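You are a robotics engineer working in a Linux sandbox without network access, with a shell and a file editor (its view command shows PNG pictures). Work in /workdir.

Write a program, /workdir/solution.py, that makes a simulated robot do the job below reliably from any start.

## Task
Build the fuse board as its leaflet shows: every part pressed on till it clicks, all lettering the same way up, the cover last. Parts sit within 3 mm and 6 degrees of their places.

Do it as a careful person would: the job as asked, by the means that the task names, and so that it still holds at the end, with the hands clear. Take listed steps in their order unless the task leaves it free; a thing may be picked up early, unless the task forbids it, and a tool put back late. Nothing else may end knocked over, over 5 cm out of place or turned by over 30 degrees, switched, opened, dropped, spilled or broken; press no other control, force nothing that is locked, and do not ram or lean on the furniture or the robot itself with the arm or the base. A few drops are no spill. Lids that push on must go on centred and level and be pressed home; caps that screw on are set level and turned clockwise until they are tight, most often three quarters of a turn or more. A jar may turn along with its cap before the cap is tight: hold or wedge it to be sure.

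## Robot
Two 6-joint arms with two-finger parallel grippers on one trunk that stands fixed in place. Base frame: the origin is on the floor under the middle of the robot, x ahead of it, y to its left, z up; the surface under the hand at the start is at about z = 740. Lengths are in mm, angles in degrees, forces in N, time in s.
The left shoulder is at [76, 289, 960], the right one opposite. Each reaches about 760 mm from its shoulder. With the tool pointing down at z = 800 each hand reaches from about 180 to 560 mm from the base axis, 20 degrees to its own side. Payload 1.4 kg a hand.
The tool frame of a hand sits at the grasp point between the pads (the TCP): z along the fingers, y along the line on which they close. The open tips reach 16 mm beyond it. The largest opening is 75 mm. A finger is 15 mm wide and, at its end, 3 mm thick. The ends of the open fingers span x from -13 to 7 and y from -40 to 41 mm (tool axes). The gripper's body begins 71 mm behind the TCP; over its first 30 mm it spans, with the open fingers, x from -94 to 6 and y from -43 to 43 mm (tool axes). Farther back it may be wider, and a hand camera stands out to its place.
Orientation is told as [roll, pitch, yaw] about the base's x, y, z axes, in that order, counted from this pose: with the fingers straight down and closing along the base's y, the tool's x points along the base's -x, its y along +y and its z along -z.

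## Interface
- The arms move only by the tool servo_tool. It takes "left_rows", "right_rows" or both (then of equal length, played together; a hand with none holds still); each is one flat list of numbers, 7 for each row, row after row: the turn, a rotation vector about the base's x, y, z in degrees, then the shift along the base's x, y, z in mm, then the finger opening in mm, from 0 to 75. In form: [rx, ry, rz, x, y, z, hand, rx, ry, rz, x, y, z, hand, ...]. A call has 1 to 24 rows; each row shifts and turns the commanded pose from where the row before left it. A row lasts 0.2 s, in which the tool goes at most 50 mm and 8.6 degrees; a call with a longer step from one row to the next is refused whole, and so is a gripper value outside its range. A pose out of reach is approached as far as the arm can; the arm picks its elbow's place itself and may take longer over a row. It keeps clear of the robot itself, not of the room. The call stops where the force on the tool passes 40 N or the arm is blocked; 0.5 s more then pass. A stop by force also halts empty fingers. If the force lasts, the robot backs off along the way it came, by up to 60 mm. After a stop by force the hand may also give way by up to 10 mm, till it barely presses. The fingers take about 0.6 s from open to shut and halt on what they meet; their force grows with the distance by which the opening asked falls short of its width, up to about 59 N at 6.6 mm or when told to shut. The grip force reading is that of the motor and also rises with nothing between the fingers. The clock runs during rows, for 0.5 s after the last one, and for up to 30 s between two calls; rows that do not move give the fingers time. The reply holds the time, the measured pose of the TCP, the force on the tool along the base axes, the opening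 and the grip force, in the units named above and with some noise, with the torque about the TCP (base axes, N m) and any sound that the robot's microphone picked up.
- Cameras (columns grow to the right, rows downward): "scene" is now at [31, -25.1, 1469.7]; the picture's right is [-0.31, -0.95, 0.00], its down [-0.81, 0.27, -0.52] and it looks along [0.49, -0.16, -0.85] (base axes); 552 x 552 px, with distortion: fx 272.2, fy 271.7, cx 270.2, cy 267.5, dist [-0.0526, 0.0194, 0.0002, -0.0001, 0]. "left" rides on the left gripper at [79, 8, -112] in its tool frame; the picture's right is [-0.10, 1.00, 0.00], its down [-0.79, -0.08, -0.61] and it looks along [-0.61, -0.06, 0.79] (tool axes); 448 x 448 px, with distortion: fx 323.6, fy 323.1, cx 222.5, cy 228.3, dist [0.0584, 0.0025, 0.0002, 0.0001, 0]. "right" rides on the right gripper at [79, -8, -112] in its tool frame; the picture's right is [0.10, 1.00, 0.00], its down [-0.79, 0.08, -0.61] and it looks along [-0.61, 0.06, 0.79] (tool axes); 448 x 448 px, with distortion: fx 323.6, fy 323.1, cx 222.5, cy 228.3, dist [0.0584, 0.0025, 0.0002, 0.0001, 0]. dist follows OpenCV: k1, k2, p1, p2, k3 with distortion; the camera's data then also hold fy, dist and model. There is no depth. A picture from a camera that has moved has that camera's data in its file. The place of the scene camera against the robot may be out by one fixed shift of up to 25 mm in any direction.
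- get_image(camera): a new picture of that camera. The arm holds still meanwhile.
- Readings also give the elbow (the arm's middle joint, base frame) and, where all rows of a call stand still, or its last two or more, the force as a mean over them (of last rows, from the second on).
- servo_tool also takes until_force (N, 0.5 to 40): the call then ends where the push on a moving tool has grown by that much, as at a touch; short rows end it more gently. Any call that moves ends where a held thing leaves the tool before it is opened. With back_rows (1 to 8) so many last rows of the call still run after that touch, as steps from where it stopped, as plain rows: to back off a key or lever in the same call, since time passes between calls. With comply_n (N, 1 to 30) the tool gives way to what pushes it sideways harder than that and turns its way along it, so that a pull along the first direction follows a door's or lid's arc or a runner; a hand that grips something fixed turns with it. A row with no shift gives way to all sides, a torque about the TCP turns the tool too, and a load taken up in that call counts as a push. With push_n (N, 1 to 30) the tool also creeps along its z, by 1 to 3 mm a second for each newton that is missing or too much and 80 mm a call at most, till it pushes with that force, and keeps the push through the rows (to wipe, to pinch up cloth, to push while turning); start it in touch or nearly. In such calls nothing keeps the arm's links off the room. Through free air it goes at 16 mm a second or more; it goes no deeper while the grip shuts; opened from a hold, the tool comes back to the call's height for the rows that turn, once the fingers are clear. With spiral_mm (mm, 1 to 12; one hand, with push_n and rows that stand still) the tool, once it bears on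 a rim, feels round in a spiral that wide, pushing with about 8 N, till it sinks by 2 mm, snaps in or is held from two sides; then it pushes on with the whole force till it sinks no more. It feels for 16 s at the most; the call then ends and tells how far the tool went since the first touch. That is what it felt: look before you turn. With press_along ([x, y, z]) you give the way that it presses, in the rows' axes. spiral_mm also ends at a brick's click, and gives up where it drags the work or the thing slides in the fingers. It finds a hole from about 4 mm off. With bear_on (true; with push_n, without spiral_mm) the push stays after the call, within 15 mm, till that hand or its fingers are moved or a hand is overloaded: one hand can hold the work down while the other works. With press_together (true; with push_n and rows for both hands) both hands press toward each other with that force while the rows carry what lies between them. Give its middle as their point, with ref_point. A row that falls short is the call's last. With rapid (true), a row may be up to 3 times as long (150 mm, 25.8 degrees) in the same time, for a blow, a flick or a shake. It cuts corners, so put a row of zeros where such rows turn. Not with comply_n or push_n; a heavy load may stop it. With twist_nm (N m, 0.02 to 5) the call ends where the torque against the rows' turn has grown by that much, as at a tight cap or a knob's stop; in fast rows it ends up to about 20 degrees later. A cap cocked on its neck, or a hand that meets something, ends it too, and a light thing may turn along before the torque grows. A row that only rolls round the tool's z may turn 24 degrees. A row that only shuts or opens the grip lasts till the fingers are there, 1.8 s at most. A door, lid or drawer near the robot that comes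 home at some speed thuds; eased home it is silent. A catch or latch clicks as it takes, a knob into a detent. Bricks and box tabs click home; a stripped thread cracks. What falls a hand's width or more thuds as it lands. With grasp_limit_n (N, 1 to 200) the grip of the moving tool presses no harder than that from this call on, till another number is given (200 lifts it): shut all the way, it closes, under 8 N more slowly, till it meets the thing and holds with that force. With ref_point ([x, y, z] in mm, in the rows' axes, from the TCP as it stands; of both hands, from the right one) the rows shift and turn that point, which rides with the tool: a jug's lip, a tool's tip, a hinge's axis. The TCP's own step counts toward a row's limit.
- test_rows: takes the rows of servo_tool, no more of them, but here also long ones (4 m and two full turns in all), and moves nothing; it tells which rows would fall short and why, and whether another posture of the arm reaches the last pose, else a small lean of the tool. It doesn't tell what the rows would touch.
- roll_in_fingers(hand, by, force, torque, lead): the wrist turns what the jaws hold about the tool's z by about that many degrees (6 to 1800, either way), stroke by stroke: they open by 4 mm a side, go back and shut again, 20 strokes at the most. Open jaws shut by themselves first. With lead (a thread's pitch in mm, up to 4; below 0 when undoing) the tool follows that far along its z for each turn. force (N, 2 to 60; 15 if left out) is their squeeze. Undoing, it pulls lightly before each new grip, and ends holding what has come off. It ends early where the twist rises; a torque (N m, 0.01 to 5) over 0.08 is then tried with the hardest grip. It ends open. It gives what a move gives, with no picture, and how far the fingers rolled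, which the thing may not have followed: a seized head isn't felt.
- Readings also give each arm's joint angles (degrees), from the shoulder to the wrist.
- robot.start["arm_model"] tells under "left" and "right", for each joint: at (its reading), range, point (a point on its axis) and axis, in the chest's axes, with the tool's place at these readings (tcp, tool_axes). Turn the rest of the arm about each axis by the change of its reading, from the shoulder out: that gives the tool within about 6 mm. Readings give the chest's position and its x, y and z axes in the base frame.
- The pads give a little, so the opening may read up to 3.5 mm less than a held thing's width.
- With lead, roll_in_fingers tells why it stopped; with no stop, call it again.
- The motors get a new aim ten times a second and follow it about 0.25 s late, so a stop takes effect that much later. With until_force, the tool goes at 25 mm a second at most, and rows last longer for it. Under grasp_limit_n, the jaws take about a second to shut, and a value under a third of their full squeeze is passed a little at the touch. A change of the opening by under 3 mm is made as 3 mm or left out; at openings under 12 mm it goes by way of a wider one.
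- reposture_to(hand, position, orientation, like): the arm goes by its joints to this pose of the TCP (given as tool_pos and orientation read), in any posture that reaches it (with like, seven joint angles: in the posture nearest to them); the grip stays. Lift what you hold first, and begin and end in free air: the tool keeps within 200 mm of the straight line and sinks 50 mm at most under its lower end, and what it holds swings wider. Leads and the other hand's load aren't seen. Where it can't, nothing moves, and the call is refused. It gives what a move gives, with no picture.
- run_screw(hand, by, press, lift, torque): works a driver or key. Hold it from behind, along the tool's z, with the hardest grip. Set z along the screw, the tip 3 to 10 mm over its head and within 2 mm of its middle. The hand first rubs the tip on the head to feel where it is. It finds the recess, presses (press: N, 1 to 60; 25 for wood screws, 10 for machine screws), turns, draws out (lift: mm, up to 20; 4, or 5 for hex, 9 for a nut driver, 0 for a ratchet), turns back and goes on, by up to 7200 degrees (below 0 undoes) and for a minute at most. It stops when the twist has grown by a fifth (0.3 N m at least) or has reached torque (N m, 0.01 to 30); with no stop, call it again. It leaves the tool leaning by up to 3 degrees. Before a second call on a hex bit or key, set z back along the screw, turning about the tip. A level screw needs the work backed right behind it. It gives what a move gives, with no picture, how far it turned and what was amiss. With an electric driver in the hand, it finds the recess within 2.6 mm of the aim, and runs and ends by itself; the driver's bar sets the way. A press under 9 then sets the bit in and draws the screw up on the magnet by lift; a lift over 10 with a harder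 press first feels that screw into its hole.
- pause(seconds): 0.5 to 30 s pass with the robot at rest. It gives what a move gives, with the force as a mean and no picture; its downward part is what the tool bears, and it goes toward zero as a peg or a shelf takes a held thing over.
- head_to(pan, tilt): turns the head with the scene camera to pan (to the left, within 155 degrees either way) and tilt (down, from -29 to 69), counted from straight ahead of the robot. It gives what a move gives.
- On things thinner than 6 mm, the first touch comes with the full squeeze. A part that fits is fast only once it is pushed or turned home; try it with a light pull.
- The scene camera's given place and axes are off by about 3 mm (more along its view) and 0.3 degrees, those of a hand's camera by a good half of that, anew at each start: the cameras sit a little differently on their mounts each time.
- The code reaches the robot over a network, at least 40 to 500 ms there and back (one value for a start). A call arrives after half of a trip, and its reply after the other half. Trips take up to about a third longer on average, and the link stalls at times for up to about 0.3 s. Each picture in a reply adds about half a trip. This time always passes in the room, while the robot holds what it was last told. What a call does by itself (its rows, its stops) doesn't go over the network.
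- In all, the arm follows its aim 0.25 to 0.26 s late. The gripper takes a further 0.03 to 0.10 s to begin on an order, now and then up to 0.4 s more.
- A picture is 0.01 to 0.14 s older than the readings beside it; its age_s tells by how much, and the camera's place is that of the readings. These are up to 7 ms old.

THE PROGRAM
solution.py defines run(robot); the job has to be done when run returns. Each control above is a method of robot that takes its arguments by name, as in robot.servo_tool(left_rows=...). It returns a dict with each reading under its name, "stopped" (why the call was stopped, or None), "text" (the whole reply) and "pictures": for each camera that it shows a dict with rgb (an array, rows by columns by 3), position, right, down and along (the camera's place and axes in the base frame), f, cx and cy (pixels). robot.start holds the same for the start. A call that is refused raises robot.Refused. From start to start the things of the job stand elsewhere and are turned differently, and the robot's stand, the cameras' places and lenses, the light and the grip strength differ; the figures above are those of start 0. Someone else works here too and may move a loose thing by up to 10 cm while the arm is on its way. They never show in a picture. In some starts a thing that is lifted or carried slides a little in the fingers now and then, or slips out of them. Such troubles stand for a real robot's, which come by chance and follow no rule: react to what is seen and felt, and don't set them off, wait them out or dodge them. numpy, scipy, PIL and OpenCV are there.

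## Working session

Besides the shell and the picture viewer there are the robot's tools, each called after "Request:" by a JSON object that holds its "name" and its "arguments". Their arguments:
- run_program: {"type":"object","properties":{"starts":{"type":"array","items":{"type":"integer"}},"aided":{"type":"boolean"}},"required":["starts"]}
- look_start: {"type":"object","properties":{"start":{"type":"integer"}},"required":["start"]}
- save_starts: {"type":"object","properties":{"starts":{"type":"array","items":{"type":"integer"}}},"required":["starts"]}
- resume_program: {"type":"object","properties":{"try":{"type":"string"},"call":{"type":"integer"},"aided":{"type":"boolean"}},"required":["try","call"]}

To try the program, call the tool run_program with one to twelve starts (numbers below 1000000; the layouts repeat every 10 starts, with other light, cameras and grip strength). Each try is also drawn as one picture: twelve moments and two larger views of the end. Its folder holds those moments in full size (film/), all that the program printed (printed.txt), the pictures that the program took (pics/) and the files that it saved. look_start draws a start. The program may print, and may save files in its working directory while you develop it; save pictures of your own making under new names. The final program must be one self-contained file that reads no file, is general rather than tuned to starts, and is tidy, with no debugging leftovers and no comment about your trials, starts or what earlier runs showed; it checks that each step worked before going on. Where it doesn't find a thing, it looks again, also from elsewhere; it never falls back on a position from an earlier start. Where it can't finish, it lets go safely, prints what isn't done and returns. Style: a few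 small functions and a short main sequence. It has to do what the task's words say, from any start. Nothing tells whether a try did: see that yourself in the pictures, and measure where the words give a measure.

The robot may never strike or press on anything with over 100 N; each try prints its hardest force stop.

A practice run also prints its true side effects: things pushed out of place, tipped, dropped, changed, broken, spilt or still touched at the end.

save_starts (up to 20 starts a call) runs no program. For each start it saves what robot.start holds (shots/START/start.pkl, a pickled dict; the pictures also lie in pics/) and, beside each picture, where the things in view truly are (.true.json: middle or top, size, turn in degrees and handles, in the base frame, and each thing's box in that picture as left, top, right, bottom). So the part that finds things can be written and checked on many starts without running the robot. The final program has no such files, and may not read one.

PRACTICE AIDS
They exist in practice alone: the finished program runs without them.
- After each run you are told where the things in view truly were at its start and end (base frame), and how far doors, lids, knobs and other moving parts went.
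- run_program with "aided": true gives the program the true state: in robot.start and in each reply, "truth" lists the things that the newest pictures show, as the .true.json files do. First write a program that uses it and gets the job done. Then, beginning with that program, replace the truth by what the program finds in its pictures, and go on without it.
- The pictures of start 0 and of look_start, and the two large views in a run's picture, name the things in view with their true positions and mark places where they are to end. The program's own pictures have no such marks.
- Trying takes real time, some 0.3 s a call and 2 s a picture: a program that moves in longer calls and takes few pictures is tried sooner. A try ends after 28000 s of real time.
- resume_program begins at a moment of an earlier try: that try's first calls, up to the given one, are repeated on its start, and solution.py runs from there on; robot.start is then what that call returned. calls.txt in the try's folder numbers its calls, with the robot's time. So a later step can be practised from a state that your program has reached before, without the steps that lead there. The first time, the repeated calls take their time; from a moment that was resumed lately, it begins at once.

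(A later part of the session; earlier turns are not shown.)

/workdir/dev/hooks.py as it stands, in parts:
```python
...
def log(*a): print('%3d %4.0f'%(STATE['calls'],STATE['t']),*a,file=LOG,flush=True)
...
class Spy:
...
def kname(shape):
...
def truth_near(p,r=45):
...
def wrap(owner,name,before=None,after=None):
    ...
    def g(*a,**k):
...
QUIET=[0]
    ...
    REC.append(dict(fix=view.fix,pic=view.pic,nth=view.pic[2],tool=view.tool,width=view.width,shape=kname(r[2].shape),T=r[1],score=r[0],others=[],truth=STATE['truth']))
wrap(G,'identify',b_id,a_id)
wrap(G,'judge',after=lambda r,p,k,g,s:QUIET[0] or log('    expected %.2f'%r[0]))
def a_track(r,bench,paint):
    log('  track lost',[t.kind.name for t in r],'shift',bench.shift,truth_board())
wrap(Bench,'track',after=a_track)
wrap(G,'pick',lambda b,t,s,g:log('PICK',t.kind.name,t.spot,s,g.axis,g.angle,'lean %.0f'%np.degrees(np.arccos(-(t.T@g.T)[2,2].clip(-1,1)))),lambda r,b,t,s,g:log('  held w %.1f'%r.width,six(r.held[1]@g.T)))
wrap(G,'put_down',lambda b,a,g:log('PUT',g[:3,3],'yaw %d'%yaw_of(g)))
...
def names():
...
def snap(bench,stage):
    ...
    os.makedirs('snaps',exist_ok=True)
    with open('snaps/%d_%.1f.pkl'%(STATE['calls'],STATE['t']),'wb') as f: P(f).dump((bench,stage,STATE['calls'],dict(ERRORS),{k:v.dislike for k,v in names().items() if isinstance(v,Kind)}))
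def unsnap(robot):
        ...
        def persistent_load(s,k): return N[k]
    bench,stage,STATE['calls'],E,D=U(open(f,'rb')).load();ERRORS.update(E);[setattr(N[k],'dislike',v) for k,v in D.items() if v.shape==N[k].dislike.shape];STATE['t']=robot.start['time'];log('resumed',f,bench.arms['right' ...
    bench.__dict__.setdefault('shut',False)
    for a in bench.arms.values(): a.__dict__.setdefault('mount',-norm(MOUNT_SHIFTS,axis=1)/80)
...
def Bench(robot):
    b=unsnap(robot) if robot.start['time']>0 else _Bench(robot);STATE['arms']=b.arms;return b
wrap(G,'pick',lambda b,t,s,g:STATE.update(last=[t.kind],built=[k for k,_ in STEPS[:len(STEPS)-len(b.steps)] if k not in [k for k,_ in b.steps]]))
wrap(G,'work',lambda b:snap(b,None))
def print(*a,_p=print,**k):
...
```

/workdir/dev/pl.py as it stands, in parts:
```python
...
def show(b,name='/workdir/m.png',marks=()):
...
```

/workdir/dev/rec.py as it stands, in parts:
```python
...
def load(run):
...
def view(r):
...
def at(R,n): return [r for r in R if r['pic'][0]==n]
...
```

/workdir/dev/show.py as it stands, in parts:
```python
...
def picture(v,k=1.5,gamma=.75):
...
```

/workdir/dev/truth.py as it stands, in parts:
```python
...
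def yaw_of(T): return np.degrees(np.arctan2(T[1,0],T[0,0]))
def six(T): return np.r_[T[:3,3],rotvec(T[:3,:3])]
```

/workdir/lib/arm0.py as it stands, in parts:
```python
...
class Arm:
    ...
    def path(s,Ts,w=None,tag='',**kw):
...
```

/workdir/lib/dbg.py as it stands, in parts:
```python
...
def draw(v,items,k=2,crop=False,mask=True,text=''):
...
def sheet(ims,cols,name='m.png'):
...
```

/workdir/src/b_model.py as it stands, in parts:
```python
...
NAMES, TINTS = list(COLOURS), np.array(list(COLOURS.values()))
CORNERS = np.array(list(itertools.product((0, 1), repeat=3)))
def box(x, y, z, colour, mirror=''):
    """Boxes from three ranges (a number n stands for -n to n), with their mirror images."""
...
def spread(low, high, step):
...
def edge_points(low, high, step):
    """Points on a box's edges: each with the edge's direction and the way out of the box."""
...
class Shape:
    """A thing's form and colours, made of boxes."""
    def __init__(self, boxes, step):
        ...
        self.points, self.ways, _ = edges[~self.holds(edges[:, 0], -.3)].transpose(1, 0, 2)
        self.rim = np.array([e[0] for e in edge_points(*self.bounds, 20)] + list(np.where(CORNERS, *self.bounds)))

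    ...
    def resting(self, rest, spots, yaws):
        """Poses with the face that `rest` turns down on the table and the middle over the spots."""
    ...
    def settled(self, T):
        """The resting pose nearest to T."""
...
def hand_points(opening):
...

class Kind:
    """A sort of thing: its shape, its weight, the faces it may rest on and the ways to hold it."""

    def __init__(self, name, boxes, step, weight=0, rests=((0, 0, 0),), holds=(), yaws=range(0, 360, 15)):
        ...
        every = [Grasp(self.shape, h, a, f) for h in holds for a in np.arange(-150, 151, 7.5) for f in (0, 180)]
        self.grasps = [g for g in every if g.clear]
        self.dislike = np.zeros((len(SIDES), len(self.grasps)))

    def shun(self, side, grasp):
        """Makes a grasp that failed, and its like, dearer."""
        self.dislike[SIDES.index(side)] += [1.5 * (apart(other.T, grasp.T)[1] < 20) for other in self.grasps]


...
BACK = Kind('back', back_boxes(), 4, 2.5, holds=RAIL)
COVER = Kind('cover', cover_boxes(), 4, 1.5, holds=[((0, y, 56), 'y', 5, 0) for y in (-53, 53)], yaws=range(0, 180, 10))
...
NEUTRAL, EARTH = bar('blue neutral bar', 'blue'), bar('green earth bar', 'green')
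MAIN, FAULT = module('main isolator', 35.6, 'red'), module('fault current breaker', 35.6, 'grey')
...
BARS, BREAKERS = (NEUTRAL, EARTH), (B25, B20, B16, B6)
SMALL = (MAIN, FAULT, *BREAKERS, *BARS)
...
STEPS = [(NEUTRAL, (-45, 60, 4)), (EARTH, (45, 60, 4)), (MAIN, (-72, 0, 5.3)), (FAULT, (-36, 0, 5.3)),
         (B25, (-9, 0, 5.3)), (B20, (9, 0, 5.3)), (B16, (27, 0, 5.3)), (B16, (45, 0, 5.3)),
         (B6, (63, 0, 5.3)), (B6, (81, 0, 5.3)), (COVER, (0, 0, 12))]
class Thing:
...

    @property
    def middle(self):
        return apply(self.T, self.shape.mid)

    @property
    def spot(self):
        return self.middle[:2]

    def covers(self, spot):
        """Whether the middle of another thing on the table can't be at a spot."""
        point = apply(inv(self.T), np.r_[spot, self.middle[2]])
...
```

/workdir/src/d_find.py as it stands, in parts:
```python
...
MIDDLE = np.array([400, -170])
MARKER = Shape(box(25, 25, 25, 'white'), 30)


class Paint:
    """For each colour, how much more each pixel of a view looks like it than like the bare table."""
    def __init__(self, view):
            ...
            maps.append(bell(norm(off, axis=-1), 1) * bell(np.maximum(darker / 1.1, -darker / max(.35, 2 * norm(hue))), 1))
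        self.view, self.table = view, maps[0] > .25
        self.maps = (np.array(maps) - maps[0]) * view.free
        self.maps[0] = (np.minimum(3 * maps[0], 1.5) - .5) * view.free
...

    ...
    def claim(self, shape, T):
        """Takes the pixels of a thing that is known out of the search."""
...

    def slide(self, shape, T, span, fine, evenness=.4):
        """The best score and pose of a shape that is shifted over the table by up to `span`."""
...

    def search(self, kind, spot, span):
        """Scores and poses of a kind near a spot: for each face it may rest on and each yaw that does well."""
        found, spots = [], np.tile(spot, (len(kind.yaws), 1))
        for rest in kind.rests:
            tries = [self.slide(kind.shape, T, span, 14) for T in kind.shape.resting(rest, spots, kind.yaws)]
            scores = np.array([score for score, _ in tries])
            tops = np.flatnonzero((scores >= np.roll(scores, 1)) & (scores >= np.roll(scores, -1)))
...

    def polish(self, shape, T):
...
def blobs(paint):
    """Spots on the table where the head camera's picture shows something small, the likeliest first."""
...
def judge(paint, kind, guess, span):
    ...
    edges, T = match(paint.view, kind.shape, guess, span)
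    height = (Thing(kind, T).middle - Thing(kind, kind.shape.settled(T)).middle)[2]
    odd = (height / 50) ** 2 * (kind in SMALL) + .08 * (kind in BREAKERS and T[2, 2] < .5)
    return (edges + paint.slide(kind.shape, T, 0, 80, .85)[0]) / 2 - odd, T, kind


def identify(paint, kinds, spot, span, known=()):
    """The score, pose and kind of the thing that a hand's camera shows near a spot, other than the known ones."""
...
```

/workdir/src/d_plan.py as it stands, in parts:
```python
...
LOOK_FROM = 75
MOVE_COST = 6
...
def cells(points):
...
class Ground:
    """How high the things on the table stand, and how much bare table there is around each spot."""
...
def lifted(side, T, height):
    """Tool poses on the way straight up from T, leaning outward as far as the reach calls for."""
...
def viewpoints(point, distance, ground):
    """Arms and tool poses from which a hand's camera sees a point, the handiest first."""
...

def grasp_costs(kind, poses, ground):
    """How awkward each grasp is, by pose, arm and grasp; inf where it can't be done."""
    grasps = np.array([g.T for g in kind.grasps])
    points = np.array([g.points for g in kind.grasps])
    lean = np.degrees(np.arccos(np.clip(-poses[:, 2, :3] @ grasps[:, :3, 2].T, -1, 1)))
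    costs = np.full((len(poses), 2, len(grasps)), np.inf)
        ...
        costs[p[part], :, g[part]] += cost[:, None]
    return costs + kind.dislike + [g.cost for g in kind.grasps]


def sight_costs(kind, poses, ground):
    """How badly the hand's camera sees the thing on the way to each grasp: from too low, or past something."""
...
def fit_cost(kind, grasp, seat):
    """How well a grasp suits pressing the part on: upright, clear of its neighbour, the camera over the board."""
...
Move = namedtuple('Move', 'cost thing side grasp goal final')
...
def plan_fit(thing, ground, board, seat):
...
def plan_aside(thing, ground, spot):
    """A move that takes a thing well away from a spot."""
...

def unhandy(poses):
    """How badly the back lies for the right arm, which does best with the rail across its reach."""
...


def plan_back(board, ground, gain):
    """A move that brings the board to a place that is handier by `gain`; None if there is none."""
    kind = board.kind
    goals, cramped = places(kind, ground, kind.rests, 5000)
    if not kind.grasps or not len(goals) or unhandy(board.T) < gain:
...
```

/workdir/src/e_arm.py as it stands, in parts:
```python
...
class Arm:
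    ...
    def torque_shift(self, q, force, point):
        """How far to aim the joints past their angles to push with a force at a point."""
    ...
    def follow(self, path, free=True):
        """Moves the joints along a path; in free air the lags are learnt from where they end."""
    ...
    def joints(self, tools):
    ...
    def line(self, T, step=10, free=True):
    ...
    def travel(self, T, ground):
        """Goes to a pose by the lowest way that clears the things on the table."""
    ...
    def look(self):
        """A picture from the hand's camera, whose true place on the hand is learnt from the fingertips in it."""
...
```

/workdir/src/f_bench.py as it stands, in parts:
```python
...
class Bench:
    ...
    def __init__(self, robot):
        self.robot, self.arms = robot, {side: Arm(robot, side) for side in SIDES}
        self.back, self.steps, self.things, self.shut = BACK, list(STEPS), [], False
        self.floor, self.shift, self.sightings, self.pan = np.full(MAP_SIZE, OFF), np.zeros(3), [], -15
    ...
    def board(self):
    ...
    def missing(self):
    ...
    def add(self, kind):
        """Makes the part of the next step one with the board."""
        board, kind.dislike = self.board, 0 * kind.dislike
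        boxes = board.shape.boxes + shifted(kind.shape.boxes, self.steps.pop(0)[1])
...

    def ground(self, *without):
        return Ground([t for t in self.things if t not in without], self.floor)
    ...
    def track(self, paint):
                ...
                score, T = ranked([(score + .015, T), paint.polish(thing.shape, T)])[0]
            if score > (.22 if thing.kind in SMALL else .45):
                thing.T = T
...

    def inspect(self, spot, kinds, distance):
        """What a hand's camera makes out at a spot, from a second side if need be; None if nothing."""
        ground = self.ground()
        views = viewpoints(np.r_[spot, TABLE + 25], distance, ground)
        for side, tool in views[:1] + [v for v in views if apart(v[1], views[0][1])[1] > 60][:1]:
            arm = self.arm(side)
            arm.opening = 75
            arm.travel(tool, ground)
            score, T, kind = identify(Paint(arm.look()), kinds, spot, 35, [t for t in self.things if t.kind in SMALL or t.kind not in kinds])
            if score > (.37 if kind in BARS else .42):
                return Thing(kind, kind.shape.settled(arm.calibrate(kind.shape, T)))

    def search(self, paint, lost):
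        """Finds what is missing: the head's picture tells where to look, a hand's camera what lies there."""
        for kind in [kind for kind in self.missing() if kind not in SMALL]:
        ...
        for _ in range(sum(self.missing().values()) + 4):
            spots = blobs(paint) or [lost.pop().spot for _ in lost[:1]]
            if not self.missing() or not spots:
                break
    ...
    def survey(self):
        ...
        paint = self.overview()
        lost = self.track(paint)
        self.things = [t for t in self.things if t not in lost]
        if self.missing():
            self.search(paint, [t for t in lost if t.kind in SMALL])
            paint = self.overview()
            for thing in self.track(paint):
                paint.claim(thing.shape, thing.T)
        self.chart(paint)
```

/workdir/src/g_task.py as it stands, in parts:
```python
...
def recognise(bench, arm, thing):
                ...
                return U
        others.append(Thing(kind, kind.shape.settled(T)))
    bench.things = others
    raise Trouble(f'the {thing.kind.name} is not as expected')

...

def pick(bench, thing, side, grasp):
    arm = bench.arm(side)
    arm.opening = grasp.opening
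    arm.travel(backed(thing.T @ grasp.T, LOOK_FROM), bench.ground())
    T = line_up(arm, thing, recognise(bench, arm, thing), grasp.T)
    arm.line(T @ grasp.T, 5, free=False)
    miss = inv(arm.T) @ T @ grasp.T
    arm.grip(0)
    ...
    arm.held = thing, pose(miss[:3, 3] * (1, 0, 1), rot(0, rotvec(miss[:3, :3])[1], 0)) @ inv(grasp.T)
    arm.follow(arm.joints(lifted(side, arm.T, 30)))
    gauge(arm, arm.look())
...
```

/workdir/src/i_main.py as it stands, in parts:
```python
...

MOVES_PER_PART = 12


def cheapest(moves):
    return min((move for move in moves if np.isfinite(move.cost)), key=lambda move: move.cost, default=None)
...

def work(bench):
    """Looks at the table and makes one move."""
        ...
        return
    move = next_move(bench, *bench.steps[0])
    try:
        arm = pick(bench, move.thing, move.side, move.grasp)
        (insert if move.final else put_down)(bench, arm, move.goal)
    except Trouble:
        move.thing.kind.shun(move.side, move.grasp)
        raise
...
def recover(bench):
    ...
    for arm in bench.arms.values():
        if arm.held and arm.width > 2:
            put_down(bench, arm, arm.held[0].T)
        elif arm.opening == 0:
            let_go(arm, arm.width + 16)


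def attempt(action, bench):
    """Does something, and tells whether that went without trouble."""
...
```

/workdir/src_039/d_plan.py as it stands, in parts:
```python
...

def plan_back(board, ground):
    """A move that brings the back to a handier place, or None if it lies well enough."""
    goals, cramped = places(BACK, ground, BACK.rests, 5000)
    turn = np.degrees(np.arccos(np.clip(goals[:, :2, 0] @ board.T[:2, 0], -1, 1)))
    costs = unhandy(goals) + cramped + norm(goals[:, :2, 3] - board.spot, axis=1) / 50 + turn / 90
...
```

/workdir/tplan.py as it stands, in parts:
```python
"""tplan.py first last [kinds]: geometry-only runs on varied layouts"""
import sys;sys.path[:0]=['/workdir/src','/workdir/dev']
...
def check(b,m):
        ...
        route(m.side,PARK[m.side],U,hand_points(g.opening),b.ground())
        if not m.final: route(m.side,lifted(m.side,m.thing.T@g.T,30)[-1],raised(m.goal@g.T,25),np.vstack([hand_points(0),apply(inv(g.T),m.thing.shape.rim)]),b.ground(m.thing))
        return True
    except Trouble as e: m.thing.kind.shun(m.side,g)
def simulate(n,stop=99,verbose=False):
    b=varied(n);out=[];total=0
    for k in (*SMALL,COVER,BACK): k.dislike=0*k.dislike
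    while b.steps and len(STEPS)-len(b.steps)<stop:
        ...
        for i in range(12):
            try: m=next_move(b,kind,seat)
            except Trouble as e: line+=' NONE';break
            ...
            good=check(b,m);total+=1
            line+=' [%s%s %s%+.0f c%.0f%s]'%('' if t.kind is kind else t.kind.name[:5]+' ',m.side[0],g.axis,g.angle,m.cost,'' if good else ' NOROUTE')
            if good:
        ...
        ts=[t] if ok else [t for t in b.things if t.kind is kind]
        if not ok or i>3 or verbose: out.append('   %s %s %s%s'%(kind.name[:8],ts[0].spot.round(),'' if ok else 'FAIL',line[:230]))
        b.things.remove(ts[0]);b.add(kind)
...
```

View /workdir/m.png

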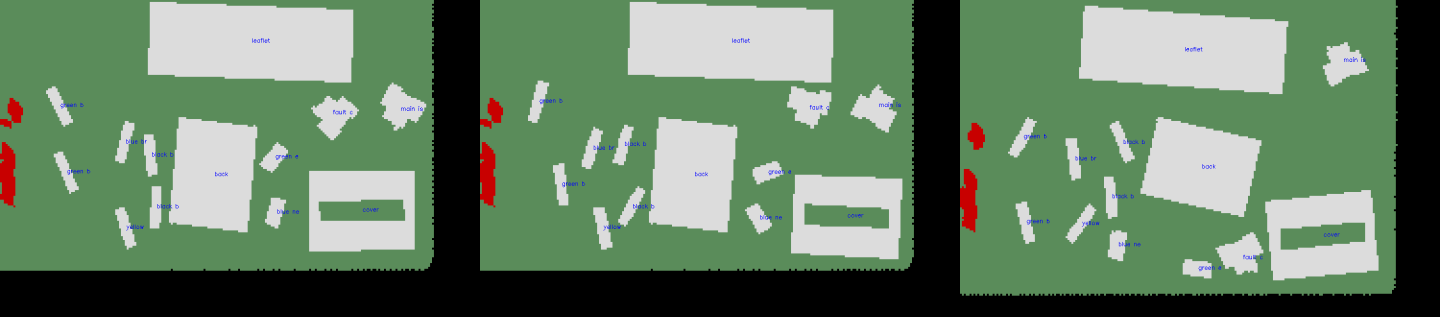

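```bash
cd /workdir; cat dev/sub.py; python3 - <<'E'
def sub(f,a,b,n=1):
    s=open('src/'+f).read();assert s.count(a)==n,(f,a,s.count(a));open('src/'+f,'w').write(s.replace(a,b))
sub('b_model.py','''class Kind:
''','''class Touch:
    """A tool pose in a thing's frame, with the shut fingertips on its top."""
    opening = cost = 0

    def __init__(self, thing, heading, lean):
        top = pose((*thing.spot, 2 * thing.middle[2] - TABLE), rot(0, 0, heading) @ rot(0, lean, 0) @ DOWN)
        self.T = inv(thing.T) @ backed(top, 17)
        self.points = apply(self.T, hand_points(0))


class Kind:
''')
sub('b_model.py','''        self.grasps = [g for g in every if g.clear]
        self.dislike = np.zeros((len(SIDES), len(self.grasps)))

    def shun(self, side, grasp):
        """Makes a grasp that failed, and its like, dearer."""
        self.dislike[SIDES.index(side)] += [1.5 * (apart(other.T, grasp.T)[1] < 20) for other in self.grasps]
''','''        self.grasps, self.failed = [g for g in every if g.clear], []

    def dislike(self, grasps):
        """An extra cost, by arm and grasp, for what is like a grasp that has failed."""
        costs = np.zeros((len(SIDES), len(grasps)))
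        for side, failed in self.failed:
            costs[SIDES.index(side)] += [2 * (apart(g.T, failed.T)[1] < 20) for g in grasps]
        return costs
''')
sub('f_bench.py',"board, kind.dislike = self.board, 0 * kind.dislike","board, kind.failed = self.board, []")
sub('i_main.py',"move.thing.kind.shun(move.side, move.grasp)","move.thing.kind.failed.append((move.side, move.grasp))")
sub('d_plan.py','''def grasp_costs(kind, poses, ground):
    """How awkward each grasp is, by pose, arm and grasp; inf where it can't be done."""
    grasps = np.array([g.T for g in kind.grasps])
    points = np.array([g.points for g in kind.grasps])
''','''def grasp_costs(kind, poses, ground, touches=None):
    """How awkward each grasp (or touch) is, by pose, arm and grasp; inf where it can't be done."""
    choice = touches or kind.grasps
    grasps, points = np.array([g.T for g in choice]), np.array([g.points for g in choice])
''')
sub('d_plan.py',"return costs + kind.dislike + [g.cost for g in kind.grasps]","return costs + kind.dislike(choice) + [g.cost for g in choice]")
sub('d_plan.py','''def unhandy(''','''def plan_drag(thing, ground):
    """A move that draws a lying thing over the table to where it is easier to take; None if there is none."""
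    kind, outline = thing.kind, apply(thing.T, thing.shape.points[::5])
    shifts = [rot(0, 0, heading) @ (way, 0, 0) for heading in range(0, 360, 15) for way in (20, 35, 50, 70, 90, 120)]
    shifts = [s for s in shifts if ground.room[cells(outline + np.linspace(unit(s) * 8, s, 12)[:, None])].min() > 4]
    if not shifts or thing.middle[2] > TABLE + 20:
        return None
    goals = np.array([pose(shift) @ thing.T for shift in shifts])
    touches = [Touch(thing, heading, lean) for heading in range(0, 360, 20) for lean in range(-50, 51, 10)]
    onward = np.minimum(grasp_costs(kind, goals, ground) + sight_costs(kind, goals, ground), 40).min((1, 2))
    onward += norm(goals[:, :2, 3] - (350, -150), axis=1) / 50 + norm(shifts, axis=1) / 50
    costs = grasp_costs(kind, goals, ground, touches) + grasp_costs(kind, thing.T[None], ground, touches) + onward[:, None, None]
    goal, arm, touch = np.unravel_index(costs.argmin(), costs.shape)
    return Move(costs.min(), thing, SIDES[arm], touches[touch], goals[goal], False)


def unhandy(''')
sub('d_plan.py','''def plan_back(board, ground, gain):
    """A move that brings the board to a place that is handier by `gain`; None if there is none."""
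    kind = board.kind
''','''def plan_back(board, ground):
    """A move that brings the board to a handier place, or None if it lies well enough."""
    kind, gain = board.kind, 3 if board.kind is BACK else 10
''')
s=open('src/i_main.py').read()
i,j=s.index('def cheapest'),s.index('def work')
s=s[:i]+'''def detours(bench, part, seat):
    """Moves that may help to take an awkward part: dragging it, or taking a neighbour away. They cost what follows, too."""
    near = [t for t in bench.things if t.kind in (*SMALL, COVER) and t is not part
            and norm(apply(t.T, t.shape.rim)[:, :2] - part.spot, axis=1).min() < 120]
    for move in [plan_drag(part, bench.ground(part)), *(plan_aside(t, bench.ground(t), part.spot) for t in near)]:
        if move and np.isfinite(move.cost):
            moved = Thing(move.thing.kind, move.goal)
            others = [t for t in bench.things if t not in (part, move.thing)] + [moved] * (move.thing is not part)
            then = plan_fit(moved if move.thing is part else part, Ground(others, bench.floor), bench.board, seat)
            yield move._replace(cost=MOVE_COST + move.cost / 2 + min(then.cost, 80))


def next_move(bench, kind, seat):
    """The best move toward fitting a part of this kind."""
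    parts = [t for t in bench.things if t.kind is kind]
    if not parts:
        raise Trouble(f'the {kind.name} is not found')
    moves = [plan_fit(part, bench.ground(part), bench.board, seat) for part in parts]
    if min(move.cost for move in moves) > AWKWARD:
        moves += [move for part in parts for move in detours(bench, part, seat)]
    best = min(moves, key=lambda move: move.cost)
    if best.cost == np.inf:
        raise Trouble(f'no way is found to take the {kind.name}')
    return best


'''+s[j:]
s=s.replace("MOVES_PER_PART = 12","MOVES_PER_PART = 14\nAWKWARD = 32").replace("move = next_move(bench, *bench.steps[0])","move = plan_back(bench.board, bench.ground(bench.board)) or next_move(bench, *bench.steps[0])")
s=s.replace('''        arm = pick(bench, move.thing, move.side, move.grasp)
        (insert if move.final else put_down)(bench, arm, move.goal)
''','''        if isinstance(move.grasp, Touch):
            drag(bench, move)
        else:
            (insert if move.final else put_down)(bench, pick(bench, move), move.goal)
''')
open('src/i_main.py','w').write(s)
sub('g_task.py','''def pick(bench, thing, side, grasp):
    arm = bench.arm(side)
    arm.opening = grasp.opening
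    arm.travel(backed(thing.T @ grasp.T, LOOK_FROM), bench.ground())
    T = line_up(arm, thing, recognise(bench, arm, thing), grasp.T)
    arm.line(T @ grasp.T, 5, free=False)
    miss''','''def reach(bench, move):
    """Brings the hand to its place on a thing; returns the arm and the thing's pose."""
    arm, thing, tool = bench.arm(move.side), move.thing, move.grasp.T
    arm.opening = move.grasp.opening or 75
    arm.travel(backed(thing.T @ tool, LOOK_FROM), bench.ground())
    T = recognise(bench, arm, thing)
    arm.opening = move.grasp.opening
    T = line_up(arm, thing, T, tool)
    arm.line(T @ tool, 5, free=False)
    return arm, T


def pick(bench, move):
    (arm, T), thing, grasp = reach(bench, move), move.thing, move.grasp
    miss''')
sub('g_task.py',"lifted(side, arm.T, 30)","lifted(arm.side, arm.T, 30)")
s=open('src/g_task.py').read()+'''

def drag(bench, move):
    arm, T = reach(bench, move)
    tools = [pose(shift) @ T @ move.grasp.T for shift in np.linspace(0, (move.goal - move.thing.T)[:3, 3], 14)]
    pull = 2 * unit((tools[-1] - tools[0])[:3, 3])
    arm.follow([q + arm.torque_shift(q, pull * (k > 0) - 6 * UP, tools[k][:3, 3]) for k, q in enumerate(arm.joints(tools))], False)
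    move.thing.T = move.thing.shape.settled(arm.T @ inv(move.grasp.T))
    let_go(arm, 0)
'''
open('src/g_task.py','w').write(s)
s=open('tplan.py').read()
s=s.replace("m.thing.kind.shun(m.side,g)","m.thing.kind.failed.append((m.side,g))").replace("k.dislike=0*k.dislike","k.failed=[]").replace("try: m=next_move(b,kind,seat)","try: m=plan_back(b.board,b.ground(b.board)) or next_move(b,kind,seat)").replace("g.axis,g.angle","getattr(g,'axis','DRAG'),getattr(g,'angle',norm(m.goal[:3,3]-t.T[:3,3]))").replace("if not m.final: route","if not m.final and g.opening: route").replace("i>3 or verbose","i>3 or verbose or 'DRAG' in line")
open('tplan.py','w').write(s)
s=open('dev/hooks.py').read()
s=s.replace("wrap(G,'pick',lambda b,t,s,g:log('PICK',t.kind.name,t.spot,s,g.axis,g.angle,'lean %.0f'%np.degrees(np.arccos(-(t.T@g.T)[2,2].clip(-1,1)))),lambda r,b,t,s,g:log('  held w %.1f'%r.width,six(r.held[1]@g.T)))",
"wrap(G,'reach',lambda b,m:log('PICK',m.thing.kind.name,m.thing.spot,m.side,getattr(m.grasp,'axis','DRAG'),getattr(m.grasp,'angle',m.goal[:2,3]-m.thing.T[:2,3]),'lean %.0f cost %.0f'%(np.degrees(np.arccos(-(m.thing.T@m.grasp.T)[2,2].clip(-1,1))),m.cost)))\nwrap(G,'pick',after=lambda r,b,m:log('  held w %.1f'%r.width,six(r.held[1]@m.grasp.T)))")
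s=s.replace("wrap(G,'pick',lambda b,t,s,g:STATE.update(last=[t.kind],","wrap(G,'reach',lambda b,m:STATE.update(last=[m.thing.kind],")
s=s.replace("{k:v.dislike for k,v in names().items() if isinstance(v,Kind)}","{}").replace("[setattr(N[k],'dislike',v) for k,v in D.items() if v.shape==N[k].dislike.shape];","bench.back.__dict__.pop('dislike',0);bench.back.__dict__.setdefault('failed',[]);")
open('dev/hooks.py','w').write(s)
s=open('dev/snapload.py').read().replace("ERRORS.update(E)","ERRORS.update(E);bench.back.__dict__.pop('dislike',0);bench.back.__dict__.setdefault('failed',[])")
open('dev/snapload.py','w').write(s)
E
export OMP_NUM_THREADS=1 OPENBLAS_NUM_THREADS=1; time timeout 570 python3 tplan.py 0,10,20,25,18,4 0 4 v
```

```text
def sub(f,*pairs):
    f='/workdir/'+f;s=open(f).read()
    for a,b in zip(pairs[::2],pairs[1::2]):
        assert s.count(a)==1,(f,a,s.count(a))
        s=s.replace(a,b)
    open(f,'w').write(s)
0: 12 moves
   blue neu [493. -59.]  [back r y+0 c7] [r z-8 c28] [r x+45 c19] [r x-8 c3]
   green ea [ 518. -145.]  [r x+75 c24] [r x+45 c17] [r x-8 c3]
   main iso [428. -49.]  [r DRAG+70 c29] [r y+60 c19] [r y+0 c0]
   fault cu [438. -84.]  [r y+60 c14] [r y+8 c1]
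10: 11 moves
   blue neu [ 449. -219.]  [back r y+0 c9] [r z+0 c21] [r x+52 c13] [r x+0 c3]
   green ea [ 490. -234.] FAIL [cover r y+0 c92] [fault r y+112 c93] [fault r y+45 c89] NONE
   main iso [ 512. -236.]  [r y+75 c20] [r y+45 c10] [r y+0 c0]
   fault cu [ 506. -201.]  [r y+15 c5]
20: 13 moves
   blue neu [ 477. -190.]  [back r y+0 c11] [r x+98 c20] [r x+52 c14] [r x+0 c3]
   green ea [ 424. -117.]  [r x+90 c26] [r x+52 c13] [r x+0 c3]
   main iso [ 541. -176.]  [r DRAG+120 c29] [r y+98 c19] [r y+45 c11] [r y+8 c2]
   fault cu [ 520. -147.]  [r y+60 c13] [r y+8 c1]
25: 14 moves
   blue neu [ 442. -247.]  [back r y+0 c3] [r z+8 c25] [r x+52 c14] [r x+0 c4]
   green ea [ 414. -161.]  [r z-8 c25] [r x+52 c13] [r x+0 c3]
   main iso [ 507. -254.]  [r DRAG+120 c33] [r y+112 c20] [r y+60 c11] [r y+8 c1]
   fault cu [ 496. -220.]  [r z+90 c24] [r y+60 c11] [r y+0 c0]
18: 14 moves
   blue neu [476. -71.]  [r z+22 c40] [r x+45 c30] [back r y+0 c1] [r x+30 c12] [r x-8 c3]
   green ea [ 512. -153.]  [r x+90 c29] [l x+38 c21] [r x-8 c3]
   main iso [410. -70.]  [r y+98 c20] [r y+52 c10] [r y+8 c1]
   fault cu [ 424. -103.]  [r y+75 c17] [r y+45 c10] [r y+8 c0]
4: 14 moves
   blue neu [405. -80.]  [back r y+0 c7] [black r y+15 c37] [l z-15 c31] [r x+45 c19] [r x+8 c5]
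   green ea [ 431. -166.]  [r x+68 c23] [r x+52 c16] [r x+0 c2]
   main iso [340. -71.]  [r y+90 c16] [r y+52 c9] [r y+0 c0]
   fault cu [ 351. -106.]  [r y+105 c17] [r y+60 c10] [r y+0 c0]
 moves [12, 11, 13, 14, 14, 14] fails 1 of 6
real	1m58.161s
user	3m26.090s
sys	0m12.136s
```

```bash
cd /workdir; cat > /tmp/a.py <<'E'
import sys;sys.path[:0]=['/workdir','/workdir/dev']
from tplan import *
b=varied(10);m=plan_back(b.board,b.ground(b.board));b.board.T=m.goal;print(m.goal[:3,3],yaw_of(m.goal),unhandy(m.goal))
b.things=[t for t in b.things if t.kind is not NEUTRAL];b.add(NEUTRAL)
t=[t for t in b.things if t.kind is EARTH][0];g=b.ground(t)
st=grasp_costs(EARTH,t.T[None],g);print('start',st.min(),(st+sight_costs(EARTH,t.T[None],g)).min())
seat=b.steps[0][1];goals=np.array([b.board.T@pose(seat)])
c=grasp_costs(EARTH,goals,Ground())+[fit_cost(EARTH,G,np.array(seat)) for G in EARTH.grasps];print('end',c.min(),plan_fit(t,g,b.board,seat).cost,plan_drag(t,g))
cv2.imwrite('m.png',show(b)[200:700,300:1000])
E
python3 /tmp/a.py
```

```text
[ 500.9 -165.3  740. ] 98.81418351709199 2.6794381653373125
start inf inf
end 2.0 inf None
```

View /workdir/m.png

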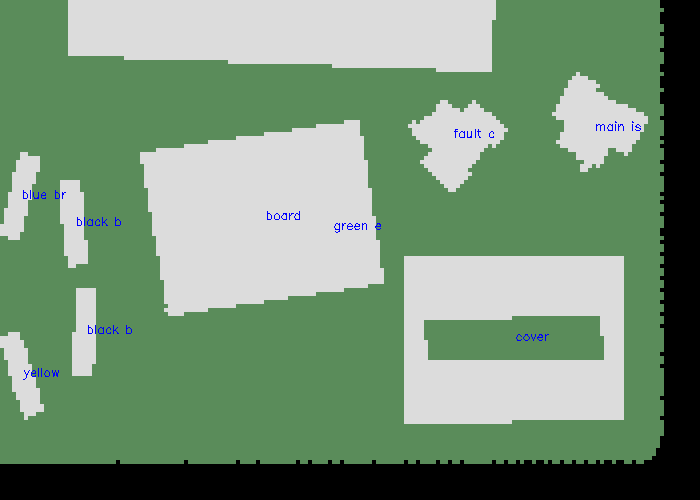

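```bash
cd /workdir; python3 - <<'E'
import sys;sys.path.insert(0,'dev')
from sub import sub
sub('src/b_model.py',"        self.rim = np.array([e[0] for e in edge_points(*self.bounds, 20)] + list(np.where(CORNERS, *self.bounds)))",
"        outline = [point for point, _, _ in edge_points(*self.bounds, 20)]\n        self.bulk = np.vstack([outline, np.where(CORNERS, *self.bounds), spread(*self.bounds, 35)])")
E
sed -i 's/\.rim\b/.bulk/g' src/*.py tplan.py dev/hooks.py; python3 - <<'E'
import sys;sys.path.insert(0,'/workdir/dev')
from sub import sub
sub('dev/snapload.py',";bench.back.__dict__.pop('dislike',0)",";[setattr(s,'bulk',s.rim) for s in [bench.back.shape] if hasattr(s,'rim')];bench.back.__dict__.pop('dislike',0)")
sub('dev/hooks.py',"bench.back.__dict__.pop('dislike',0)","[setattr(s,'bulk',s.rim) for s in [bench.back.shape] if hasattr(s,'rim')];bench.back.__dict__.pop('dislike',0)")
E
export OMP_NUM_THREADS=1 OPENBLAS_NUM_THREADS=1; (time python3 tplan.py 10 70 > /tmp/tplan.txt) 2>&1 | tail -3; cut -c1-250 /tmp/tplan.txt
```

```text
Still running in the background as job /tmp/bash_jobs.1000/44bb5333104a (pid 5664).
```

```bash
cd /workdir; sleep 420; cat /tmp/bash_jobs.1000/44bb5333104a/stdout | cut -c1-250
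```

```text
(no output)
```

```bash
cd /workdir/dev; cat > perch.py <<'E'
from rec import *
import time
FACES=[rot(*r) for r in ((0,0,0),(0,90,0),(0,-90,0),(90,0,0),(-90,0,0))]
def rummage(paint,kind,spot,height,span=45):
    paint.maps[0]=np.maximum(paint.maps[0],np.where(paint.light<.1,1,-.5)*(paint.maps[6:].max(0)<.3))
    paint.maps[1]*=np.clip((paint.light-.05)*6,-1,1)
    found=[]
    for rest in FACES:
        tries=[paint.slide(kind.shape,raised(T,height),span,14) for T in kind.shape.resting(rest,np.tile(spot,(24,1)),kind.yaws)]
        found+=ranked(tries)[:4]
    found=ranked(paint.polish(kind.shape,T) for _,T in ranked(found)[:10])
    fits=[]
    for rough,T in found:
        for doubt,span in (((10,10,10,10,10,6),10),((5,5,5,5,5,3),8)):
            s,T=match(paint.view,kind.shape,Guess(T,pose(apply(T,kind.shape.mid)),doubt),span)
        c=paint.slide(kind.shape,T,0,80,.85)[0];fits.append(((s+c)/2,T));print('  %.2f %.2f %.2f'%(rough,s,c),apply(T,kind.shape.mid).round(),T[2,:3].round(2))
    return ranked(fits)[0]
if __name__=='__main__':
    R=load('039_start43');ims=[]
    for n in (632,635,649):
        v=view(at(R,n)[0]);P=Paint(v);t0=time.time()
        s,T=rummage(P,MAIN,np.array([494,-181.]),10);print(n,s,time.time()-t0)
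        ims.append(draw(v,[(MAIN.shape,T)],2,480,'%.2f'%s,at=v.project(T,MAIN.shape.mid)))
    sheet(ims,3)
E
cd ..; python3 - <<'E'
import sys;sys.path.insert(0,'/workdir/dev')
from sub import sub
sub('src/d_find.py',"        self.view, self.table = view, maps[0] > .25\n","        self.view, self.table, self.light = view, maps[0] > .25, tints[..., 0]\n")
E
cd dev; python3 perch.py; cat /tmp/bash_jobs.1000/44bb5333104a/stdout | cut -c1-250
```

```text
  0.72 0.35 0.56 [ 489. -188.  801.] [-0.1  1.   0.1]
  0.70 0.35 0.58 [ 490. -188.  800.] [-0.1  1.   0.1]
  0.69 0.14 0.48 [ 500. -204.  789.] [0.  1.  0.2]
  0.66 0.18 0.58 [ 507. -199.  777.] [ 0. -1. -0.]
  0.65 0.64 0.69 [ 507. -203.  778.] [1.  0.1 0.1]
  0.63 0.16 0.51 [ 518. -187.  772.] [ 1.  -0.1 -0.1]
  0.63 0.42 0.51 [ 507. -203.  778.] [-1.  -0.1  0.1]
  0.62 0.17 0.52 [ 513. -183.  774.] [ 1.  -0.1 -0.1]
  0.62 0.16 0.53 [ 522. -185.  764.] [-1.   0.1 -0.1]
  0.61 0.13 0.46 [ 499. -205.  791.] [-0.2  1.   0. ]
632 0.6637492829271001 3.7728071212768555
  0.83 0.54 0.82 [ 505. -204.  778.] [1.  0.1 0.1]
  0.81 0.54 0.81 [ 505. -204.  778.] [1.  0.1 0.1]
  0.80 0.36 0.61 [ 505. -204.  779.] [-1.  -0.1  0.1]
  0.79 0.36 0.61 [ 505. -204.  779.] [-1.  -0.1  0.1]
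  0.76 0.18 0.73 [ 487. -191.  798.] [ 0.  1. -0.]
  0.76 0.28 0.80 [ 491. -190.  797.] [-0.1  1.   0.2]
  0.74 0.14 0.61 [ 496. -212.  799.] [ 0.   1.  -0.1]
  0.74 0.15 0.59 [ 508. -203.  796.] [0.  1.  0.1]
  0.73 0.11 0.55 [ 501. -187.  780.] [1.  0.1 0. ]
  0.70 0.14 0.47 [ 492. -220.  794.] [ 0.  -1.  -0.1]
635 0.6787437182573177 3.9983811378479004
  0.41 0.04 0.33 [ 516. -165.  793.] [0.1 1.  0.1]
  0.40 0.07 0.38 [ 508. -158.  788.] [-0.1  1.   0. ]
  0.40 0.05 0.38 [ 508. -163.  788.] [0.2 1.  0.1]
  0.39 0.11 0.32 [ 512. -151.  763.] [-1.  -0.1  0.1]
  0.39 0.08 0.32 [ 521. -178.  796.] [ 0.1  1.  -0. ]
  0.39 0.11 0.32 [ 512. -151.  763.] [1.  0.1 0.1]
  0.38 0.12 0.32 [ 519. -151.  769.] [-1.  -0.2 -0. ]
  0.38 0.14 0.29 [ 506. -158.  784.] [1.  0.1 0.1]
  0.37 0.09 0.32 [ 520. -168.  775.] [ 1.   0.1 -0. ]
  0.37 0.11 0.31 [ 524. -167.  766.] [-1.  0. -0.]
649 0.2282742049145856 2.962825059890747
```

View /workdir/m.png

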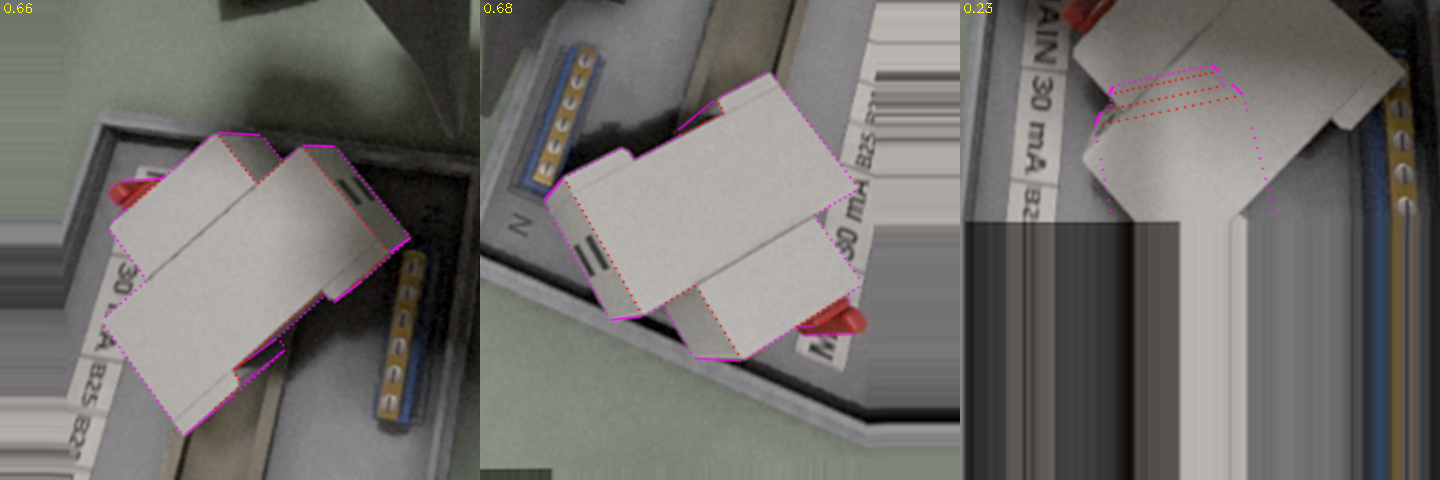

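```bash
sleep 240; cat /tmp/bash_jobs.1000/44bb5333104a/stdout | cut -c1-250
```

```text
(no output)
```

```bash
cd /workdir; python3 - <<'E'
import sys;sys.path.insert(0,'/workdir/dev')
from sub import sub
sub('src/b_model.py','''    def covers(self, spot):''','''    @property
    def height(self):
        """How far it is above the place where it would rest on the table."""
        return self.middle[2] - apply(self.shape.settled(self.T), self.shape.mid)[2]

    @property
    def perched(self):
        return self.height > 5

    def covers(self, spot):''')
sub('src/d_find.py','''    height = (Thing(kind, T).middle - Thing(kind, kind.shape.settled(T)).middle)[2]
    odd = (height / 50) ** 2 *''','''    odd = (Thing(kind, T).height / 50) ** 2 *''',
'''    def search(self, kind, spot, span):
        """Scores and poses of a kind near a spot: for each face it may rest on and each yaw that does well."""
        found, spots = [], np.tile(spot, (len(kind.yaws), 1))
        for rest in kind.rests:
            tries = [self.slide(kind.shape, T, span, 14) for T in kind.shape.resting(rest, spots, kind.yaws)]
''','''    def search(self, kind, spot, span, rests=(), height=0):
        """Scores and poses of a kind near a spot: for each face it may rest on and each yaw that does well."""
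        found, spots = [], np.tile(spot, (len(kind.yaws), 1))
        for rest in rests or kind.rests:
            tries = [self.slide(kind.shape, T, span, 14) for T in raised(kind.shape.resting(rest, spots, kind.yaws), height)]
''',
"MARKER = Shape(box(25, 25, 25, 'white'), 30)\n","MARKER = Shape(box(25, 25, 25, 'white'), 30)\nFACES = [rot(*r) for r in ((0, 0, 0), (0, 90, 0), (0, -90, 0), (90, 0, 0), (-90, 0, 0), (180, 0, 0))]\n",
'''    def slide(self, shape''','''    def dim(self):
        """Lets all that is dim and grey count as bare ground."""
        plain = (self.light < .1) & (self.maps[NAMES.index('yellow'):].max(0) < .3)
        self.maps[0] = np.maximum(self.maps[0], np.where(plain, 1, -.5) * self.view.free)
        self.maps[1] *= np.clip(6 * (self.light - .05), -1, 1)

    def slide(self, shape''')
s=open('src/d_find.py').read()+'''

def rummage(paint, kind, spot, others):
    """The score and pose of a part that may lie any way up, and on top of other things."""
    paint.dim()
    for shape, T in others:
        paint.claim(Shape([b for b in shape.boxes if b[0][2, 1] > 40] or shape.boxes[:1], 99), T) if shape.bounds[1, 2] > 40 else 0
    found = [ranked(paint.search(kind, spot, 75, FACES, height))[:7] for height in (10, 45)]
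    fits = []
    for _, T in (paint.polish(kind.shape, T) for _, T in found[0] + found[1]):
        for doubt in (10, 5):
            edges, T = match(paint.view, kind.shape, Guess(T, pose(apply(T, kind.shape.mid)), np.full(6, doubt)), doubt + 3)
        fits.append(((edges + paint.slide(kind.shape, T, 0, 80, .85)[0]) / 2, T))
    return ranked(fits)[0]
'''
s=s.replace('''    for shape, T in others:
        paint.claim(Shape([b for b in shape.boxes if b[0][2, 1] > 40] or shape.boxes[:1], 99), T) if shape.bounds[1, 2] > 40 else 0
''','').replace("def rummage(paint, kind, spot, others)","def rummage(paint, kind, spot)")
open('src/d_find.py','w').write(s)
sub('src/f_bench.py',"self.back, self.steps, self.things, self.shut = BACK, list(STEPS), [], False","self.back, self.steps, self.things, self.lost, self.shut = BACK, list(STEPS), [], [], False",
"            if score > (.22 if thing.kind in SMALL else .45):","            if score > (.22 if thing.kind in SMALL else .45) and not thing.perched:",
'''    def inspect(self, spot, kinds, distance):
        """What a hand's camera makes out at a spot, from a second side if need be; None if nothing."""
        ground = self.ground()
        views = viewpoints(np.r_[spot, TABLE + 25], distance, ground)
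        for side, tool in views[:1] + [v for v in views if apart(v[1], views[0][1])[1] > 60][:1]:
            arm = self.arm(side)
            arm.opening = 75
            arm.travel(tool, ground)
            score, T, kind = identify(Paint(arm.look()), kinds, spot, 35, [t for t in self.things if t.kind in SMALL or t.kind not in kinds])
            if score > (.37 if kind in BARS else .42):
                return Thing(kind, kind.shape.settled(arm.calibrate(kind.shape, T)))

    def search(self, paint, lost):
''','''    def views(self, spot, distance):
        """Looks at a spot with a hand's camera, then from a second side; yields the arm and its picture."""
        ground = self.ground()
        views = viewpoints(np.r_[spot, TABLE + 25], distance, ground)
        for side, tool in views[:1] + [v for v in views if apart(v[1], views[0][1])[1] > 60][:1]:
            arm = self.arm(side)
            arm.opening = 75
            arm.travel(tool, ground)
            yield arm, Paint(arm.look())

    def inspect(self, spot, kinds, distance):
        """What a hand's camera makes out on the table at a spot; None if nothing."""
        known = [t for t in self.things if t.kind in SMALL or t.kind not in kinds]
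        for arm, paint in self.views(spot, distance):
            score, T, kind = identify(paint, kinds, spot, 35, known)
            if score > (.37 if kind in BARS else .42):
                return Thing(kind, kind.shape.settled(arm.calibrate(kind.shape, T)))

    def retrace(self, lost):
        """Looks for a part where it was last known to be; it may have come to lie on something."""
        for _, paint in self.views(lost.spot, 150):
            score, T = rummage(paint, lost.kind, lost.spot)
            thing = Thing(lost.kind, T)
            if score > .47:
                return self.things.append(thing if thing.perched else Thing(lost.kind, lost.shape.settled(T)))

    def search(self, paint):
''',
'''            spots = blobs(paint) or [lost.pop().spot for _ in lost[:1]]
''','''            spots = blobs(paint)
''',
'''        lost = self.track(paint)
        self.things = [t for t in self.things if t not in lost]
        if self.missing():
            self.search(paint, [t for t in lost if t.kind in SMALL])
            paint = self.overview()
            for thing in self.track(paint):
                paint.claim(thing.shape, thing.T)
        self.chart(paint)
''','''        for thing in self.track(paint):
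            self.forget(thing)
        if self.missing():
            self.search(paint)
            paint = self.overview()
            for thing in self.track(paint):
                paint.claim(thing.shape, thing.T)
        self.chart(paint)
        for thing in self.lost[:-3:-1]:
            if thing.kind in SMALL and thing.kind in self.missing():
                self.retrace(thing)
''',
'''    def ground(self, *without):''','''    def forget(self, thing):
        self.things = [t for t in self.things if t is not thing]
        self.lost.append(thing)

    def ground(self, *without):''')
sub('src/g_task.py','''        others.append(Thing(kind, kind.shape.settled(T)))
    bench.things = others
''','''        bench.things.append(Thing(kind, kind.shape.settled(T)))
    bench.forget(thing)
''',"    T = recognise(bench, arm, thing)\n","    T = locate(arm, arm.look(), thing, thing.T) if thing.perched else recognise(bench, arm, thing)\n")
sub('src/i_main.py','''        if arm.held and arm.width > 2:
            put_down(bench, arm, arm.held[0].T)
        elif arm.opening == 0:
            let_go(arm, arm.width + 16)
''','''        if arm.held and arm.width > 2:
            put_down(bench, arm, arm.held[0].T)
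        elif arm.opening == 0:
            if arm.held:
                bench.forget(Thing(arm.held[0].kind, arm.T @ arm.held[1]))
            let_go(arm, arm.width + 16)
''','''    parts = [t for t in bench.things if t.kind is kind]
''','''    for thing in (t for t in bench.things if t.perched):
        move = plan_aside(thing, bench.ground(thing), bench.board.spot)
        if np.isfinite(move.cost):
            return move
    parts = [t for t in bench.things if t.kind is kind]
''')
sub('dev/hooks.py',"bench.__dict__.setdefault('shut',False)","bench.__dict__.setdefault('shut',False);bench.__dict__.setdefault('lost',[])",
"wrap(G,'identify',b_id,a_id)","""wrap(G,'identify',b_id,a_id)
def a_rum(r,paint,kind,spot):
    QUIET[0]=0;view=paint.view;t=Thing(kind,r[1]);log('    rummage',kind.name,'%.2f'%r[0],t.middle,'off',t.spot-spot,'up',r[1][2,:3],[s for s in truth_near(spot,110) if s[:7]==kind.name[:7] or s[:6]==kind.name[:6]],'pic',view.pic[0])
    REC.append(dict(fix=view.fix,pic=view.pic,nth=view.pic[2],tool=view.tool,width=view.width,shape=kind.name,T=r[1],score=r[0],others=[],truth=STATE['truth'],spot=spot,known=[(kname(t.shape),t.T) for t in STATE['bench'].things]))
wrap(G,'rummage',b_id,a_rum)""","STATE['arms']=b.arms;return b","STATE['arms']=b.arms;STATE['bench']=b;return b")
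E
cat /tmp/bash_jobs.1000/44bb5333104a/stdout | cut -c1-250
```

```text
(no output)
```

```bash
cat /tmp/bash_jobs.1000/44bb5333104a/stdout | cut -c1-250
```

```text
real	35m12.842s
user	61m27.202s
sys	5m36.287s
16: 22 moves
   main iso [517. -81.]  [r DRAG+70 c30] [r y+105 c20] [r y+52 c12] [r y+15 c3]
18: 26 moves
   blue neu [476. -71.]  [r z+22 c40] [r x+45 c30] [back r y+0 c1] [r x+30 c12] [r x-8 c3]
20: 25 moves
   main iso [ 541. -176.]  [r DRAG+120 c29] [r y+98 c19] [r y+45 c11] [r y+8 c2]
21: 25 moves
   main iso [ 476. -122.]  [r DRAG+90 c37] [r y+112 c24] [r y+60 c13] [r y+0 c0]
25: 26 moves
   main iso [ 507. -254.]  [r DRAG+120 c33] [r y+112 c20] [r y+60 c11] [r y+8 c1]
29: 25 moves
   main iso [ 543. -269.]  [r DRAG+120 c32] [r y+112 c20] [r y+45 c11] [r y+8 c1]
45: 24 moves
   main iso [ 456. -201.]  [r DRAG+120 c29] [r y+105 c17] [r y+52 c10] [r y+0 c0]
46: 24 moves
   main iso [517. -81.]  [r DRAG+90 c30] [r y+105 c20] [r y+45 c12] [r y+15 c3]
47: 23 moves
   main iso [457. -81.]  [r DRAG+90 c27] [r y+60 c16] [r y+0 c0]
   fault cu [ 470. -115.]  [r DRAG+35 c25] [r y+60 c15] [r y+8 c3]
48: 23 moves
   blue neu [474. -82.]  [back r y+0 c1] [r z+30 c41] [r x+68 c30] [r x+38 c22] [r x-8 c3]
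49: 26 moves
   main iso [ 479. -257.]  [r DRAG+120 c34] [r y+112 c21] [l y+45 c10] [r y+0 c0]
51: 22 moves
   main iso [ 476. -122.]  [r DRAG+120 c35] [r y+112 c23] [r y+45 c12] [r y+8 c0]
56: 23 moves
   main iso [517. -81.]  [r DRAG+90 c32] [r y+105 c20] [r y+45 c12] [r y+15 c3]
59: 23 moves
   main iso [ 567. -274.]  [fault r y+60 c89] [r DRAG+120 c33] [r y+105 c21] [r y+52 c12] [r y+8 c2]
60: 25 moves
   main iso [ 477. -187.]  [r DRAG+50 c34] [r y+112 c23] [l y+45 c12] [r y+0 c0]
61: 23 moves
   fault cu [ 474. -158.]  [r DRAG+90 c28] [r y+90 c18] [r y+60 c11] [r y+8 c1]
64: 23 moves
   blue neu [347.  25.]  [black r y+15 c37] [l x+82 c30] [r x+45 c20] [back r y+0 c7] [r y+22 c9] [r x+0 c2]
68: 23 moves
   main iso [403. -59.]  [r DRAG+50 c29] [r y+90 c18] [r y+52 c11] [r y+8 c0]
 moves [22, 23, 24, 23, 22, 24, 22, 24, 26, 25, 25, 25, 25, 25, 22, 26, 24, 23, 21, 25, 24, 20, 25, 26, 22, 23, 22, 25, 21, 24, 25, 23, 24, 23, 20, 24, 24, 23, 23, 26, 23, 22, 23, 23, 22, 24, 23, 24, 20, 23, 25, 23, 23, 22, 23, 24, 22, 23, 23, 24] fa
```

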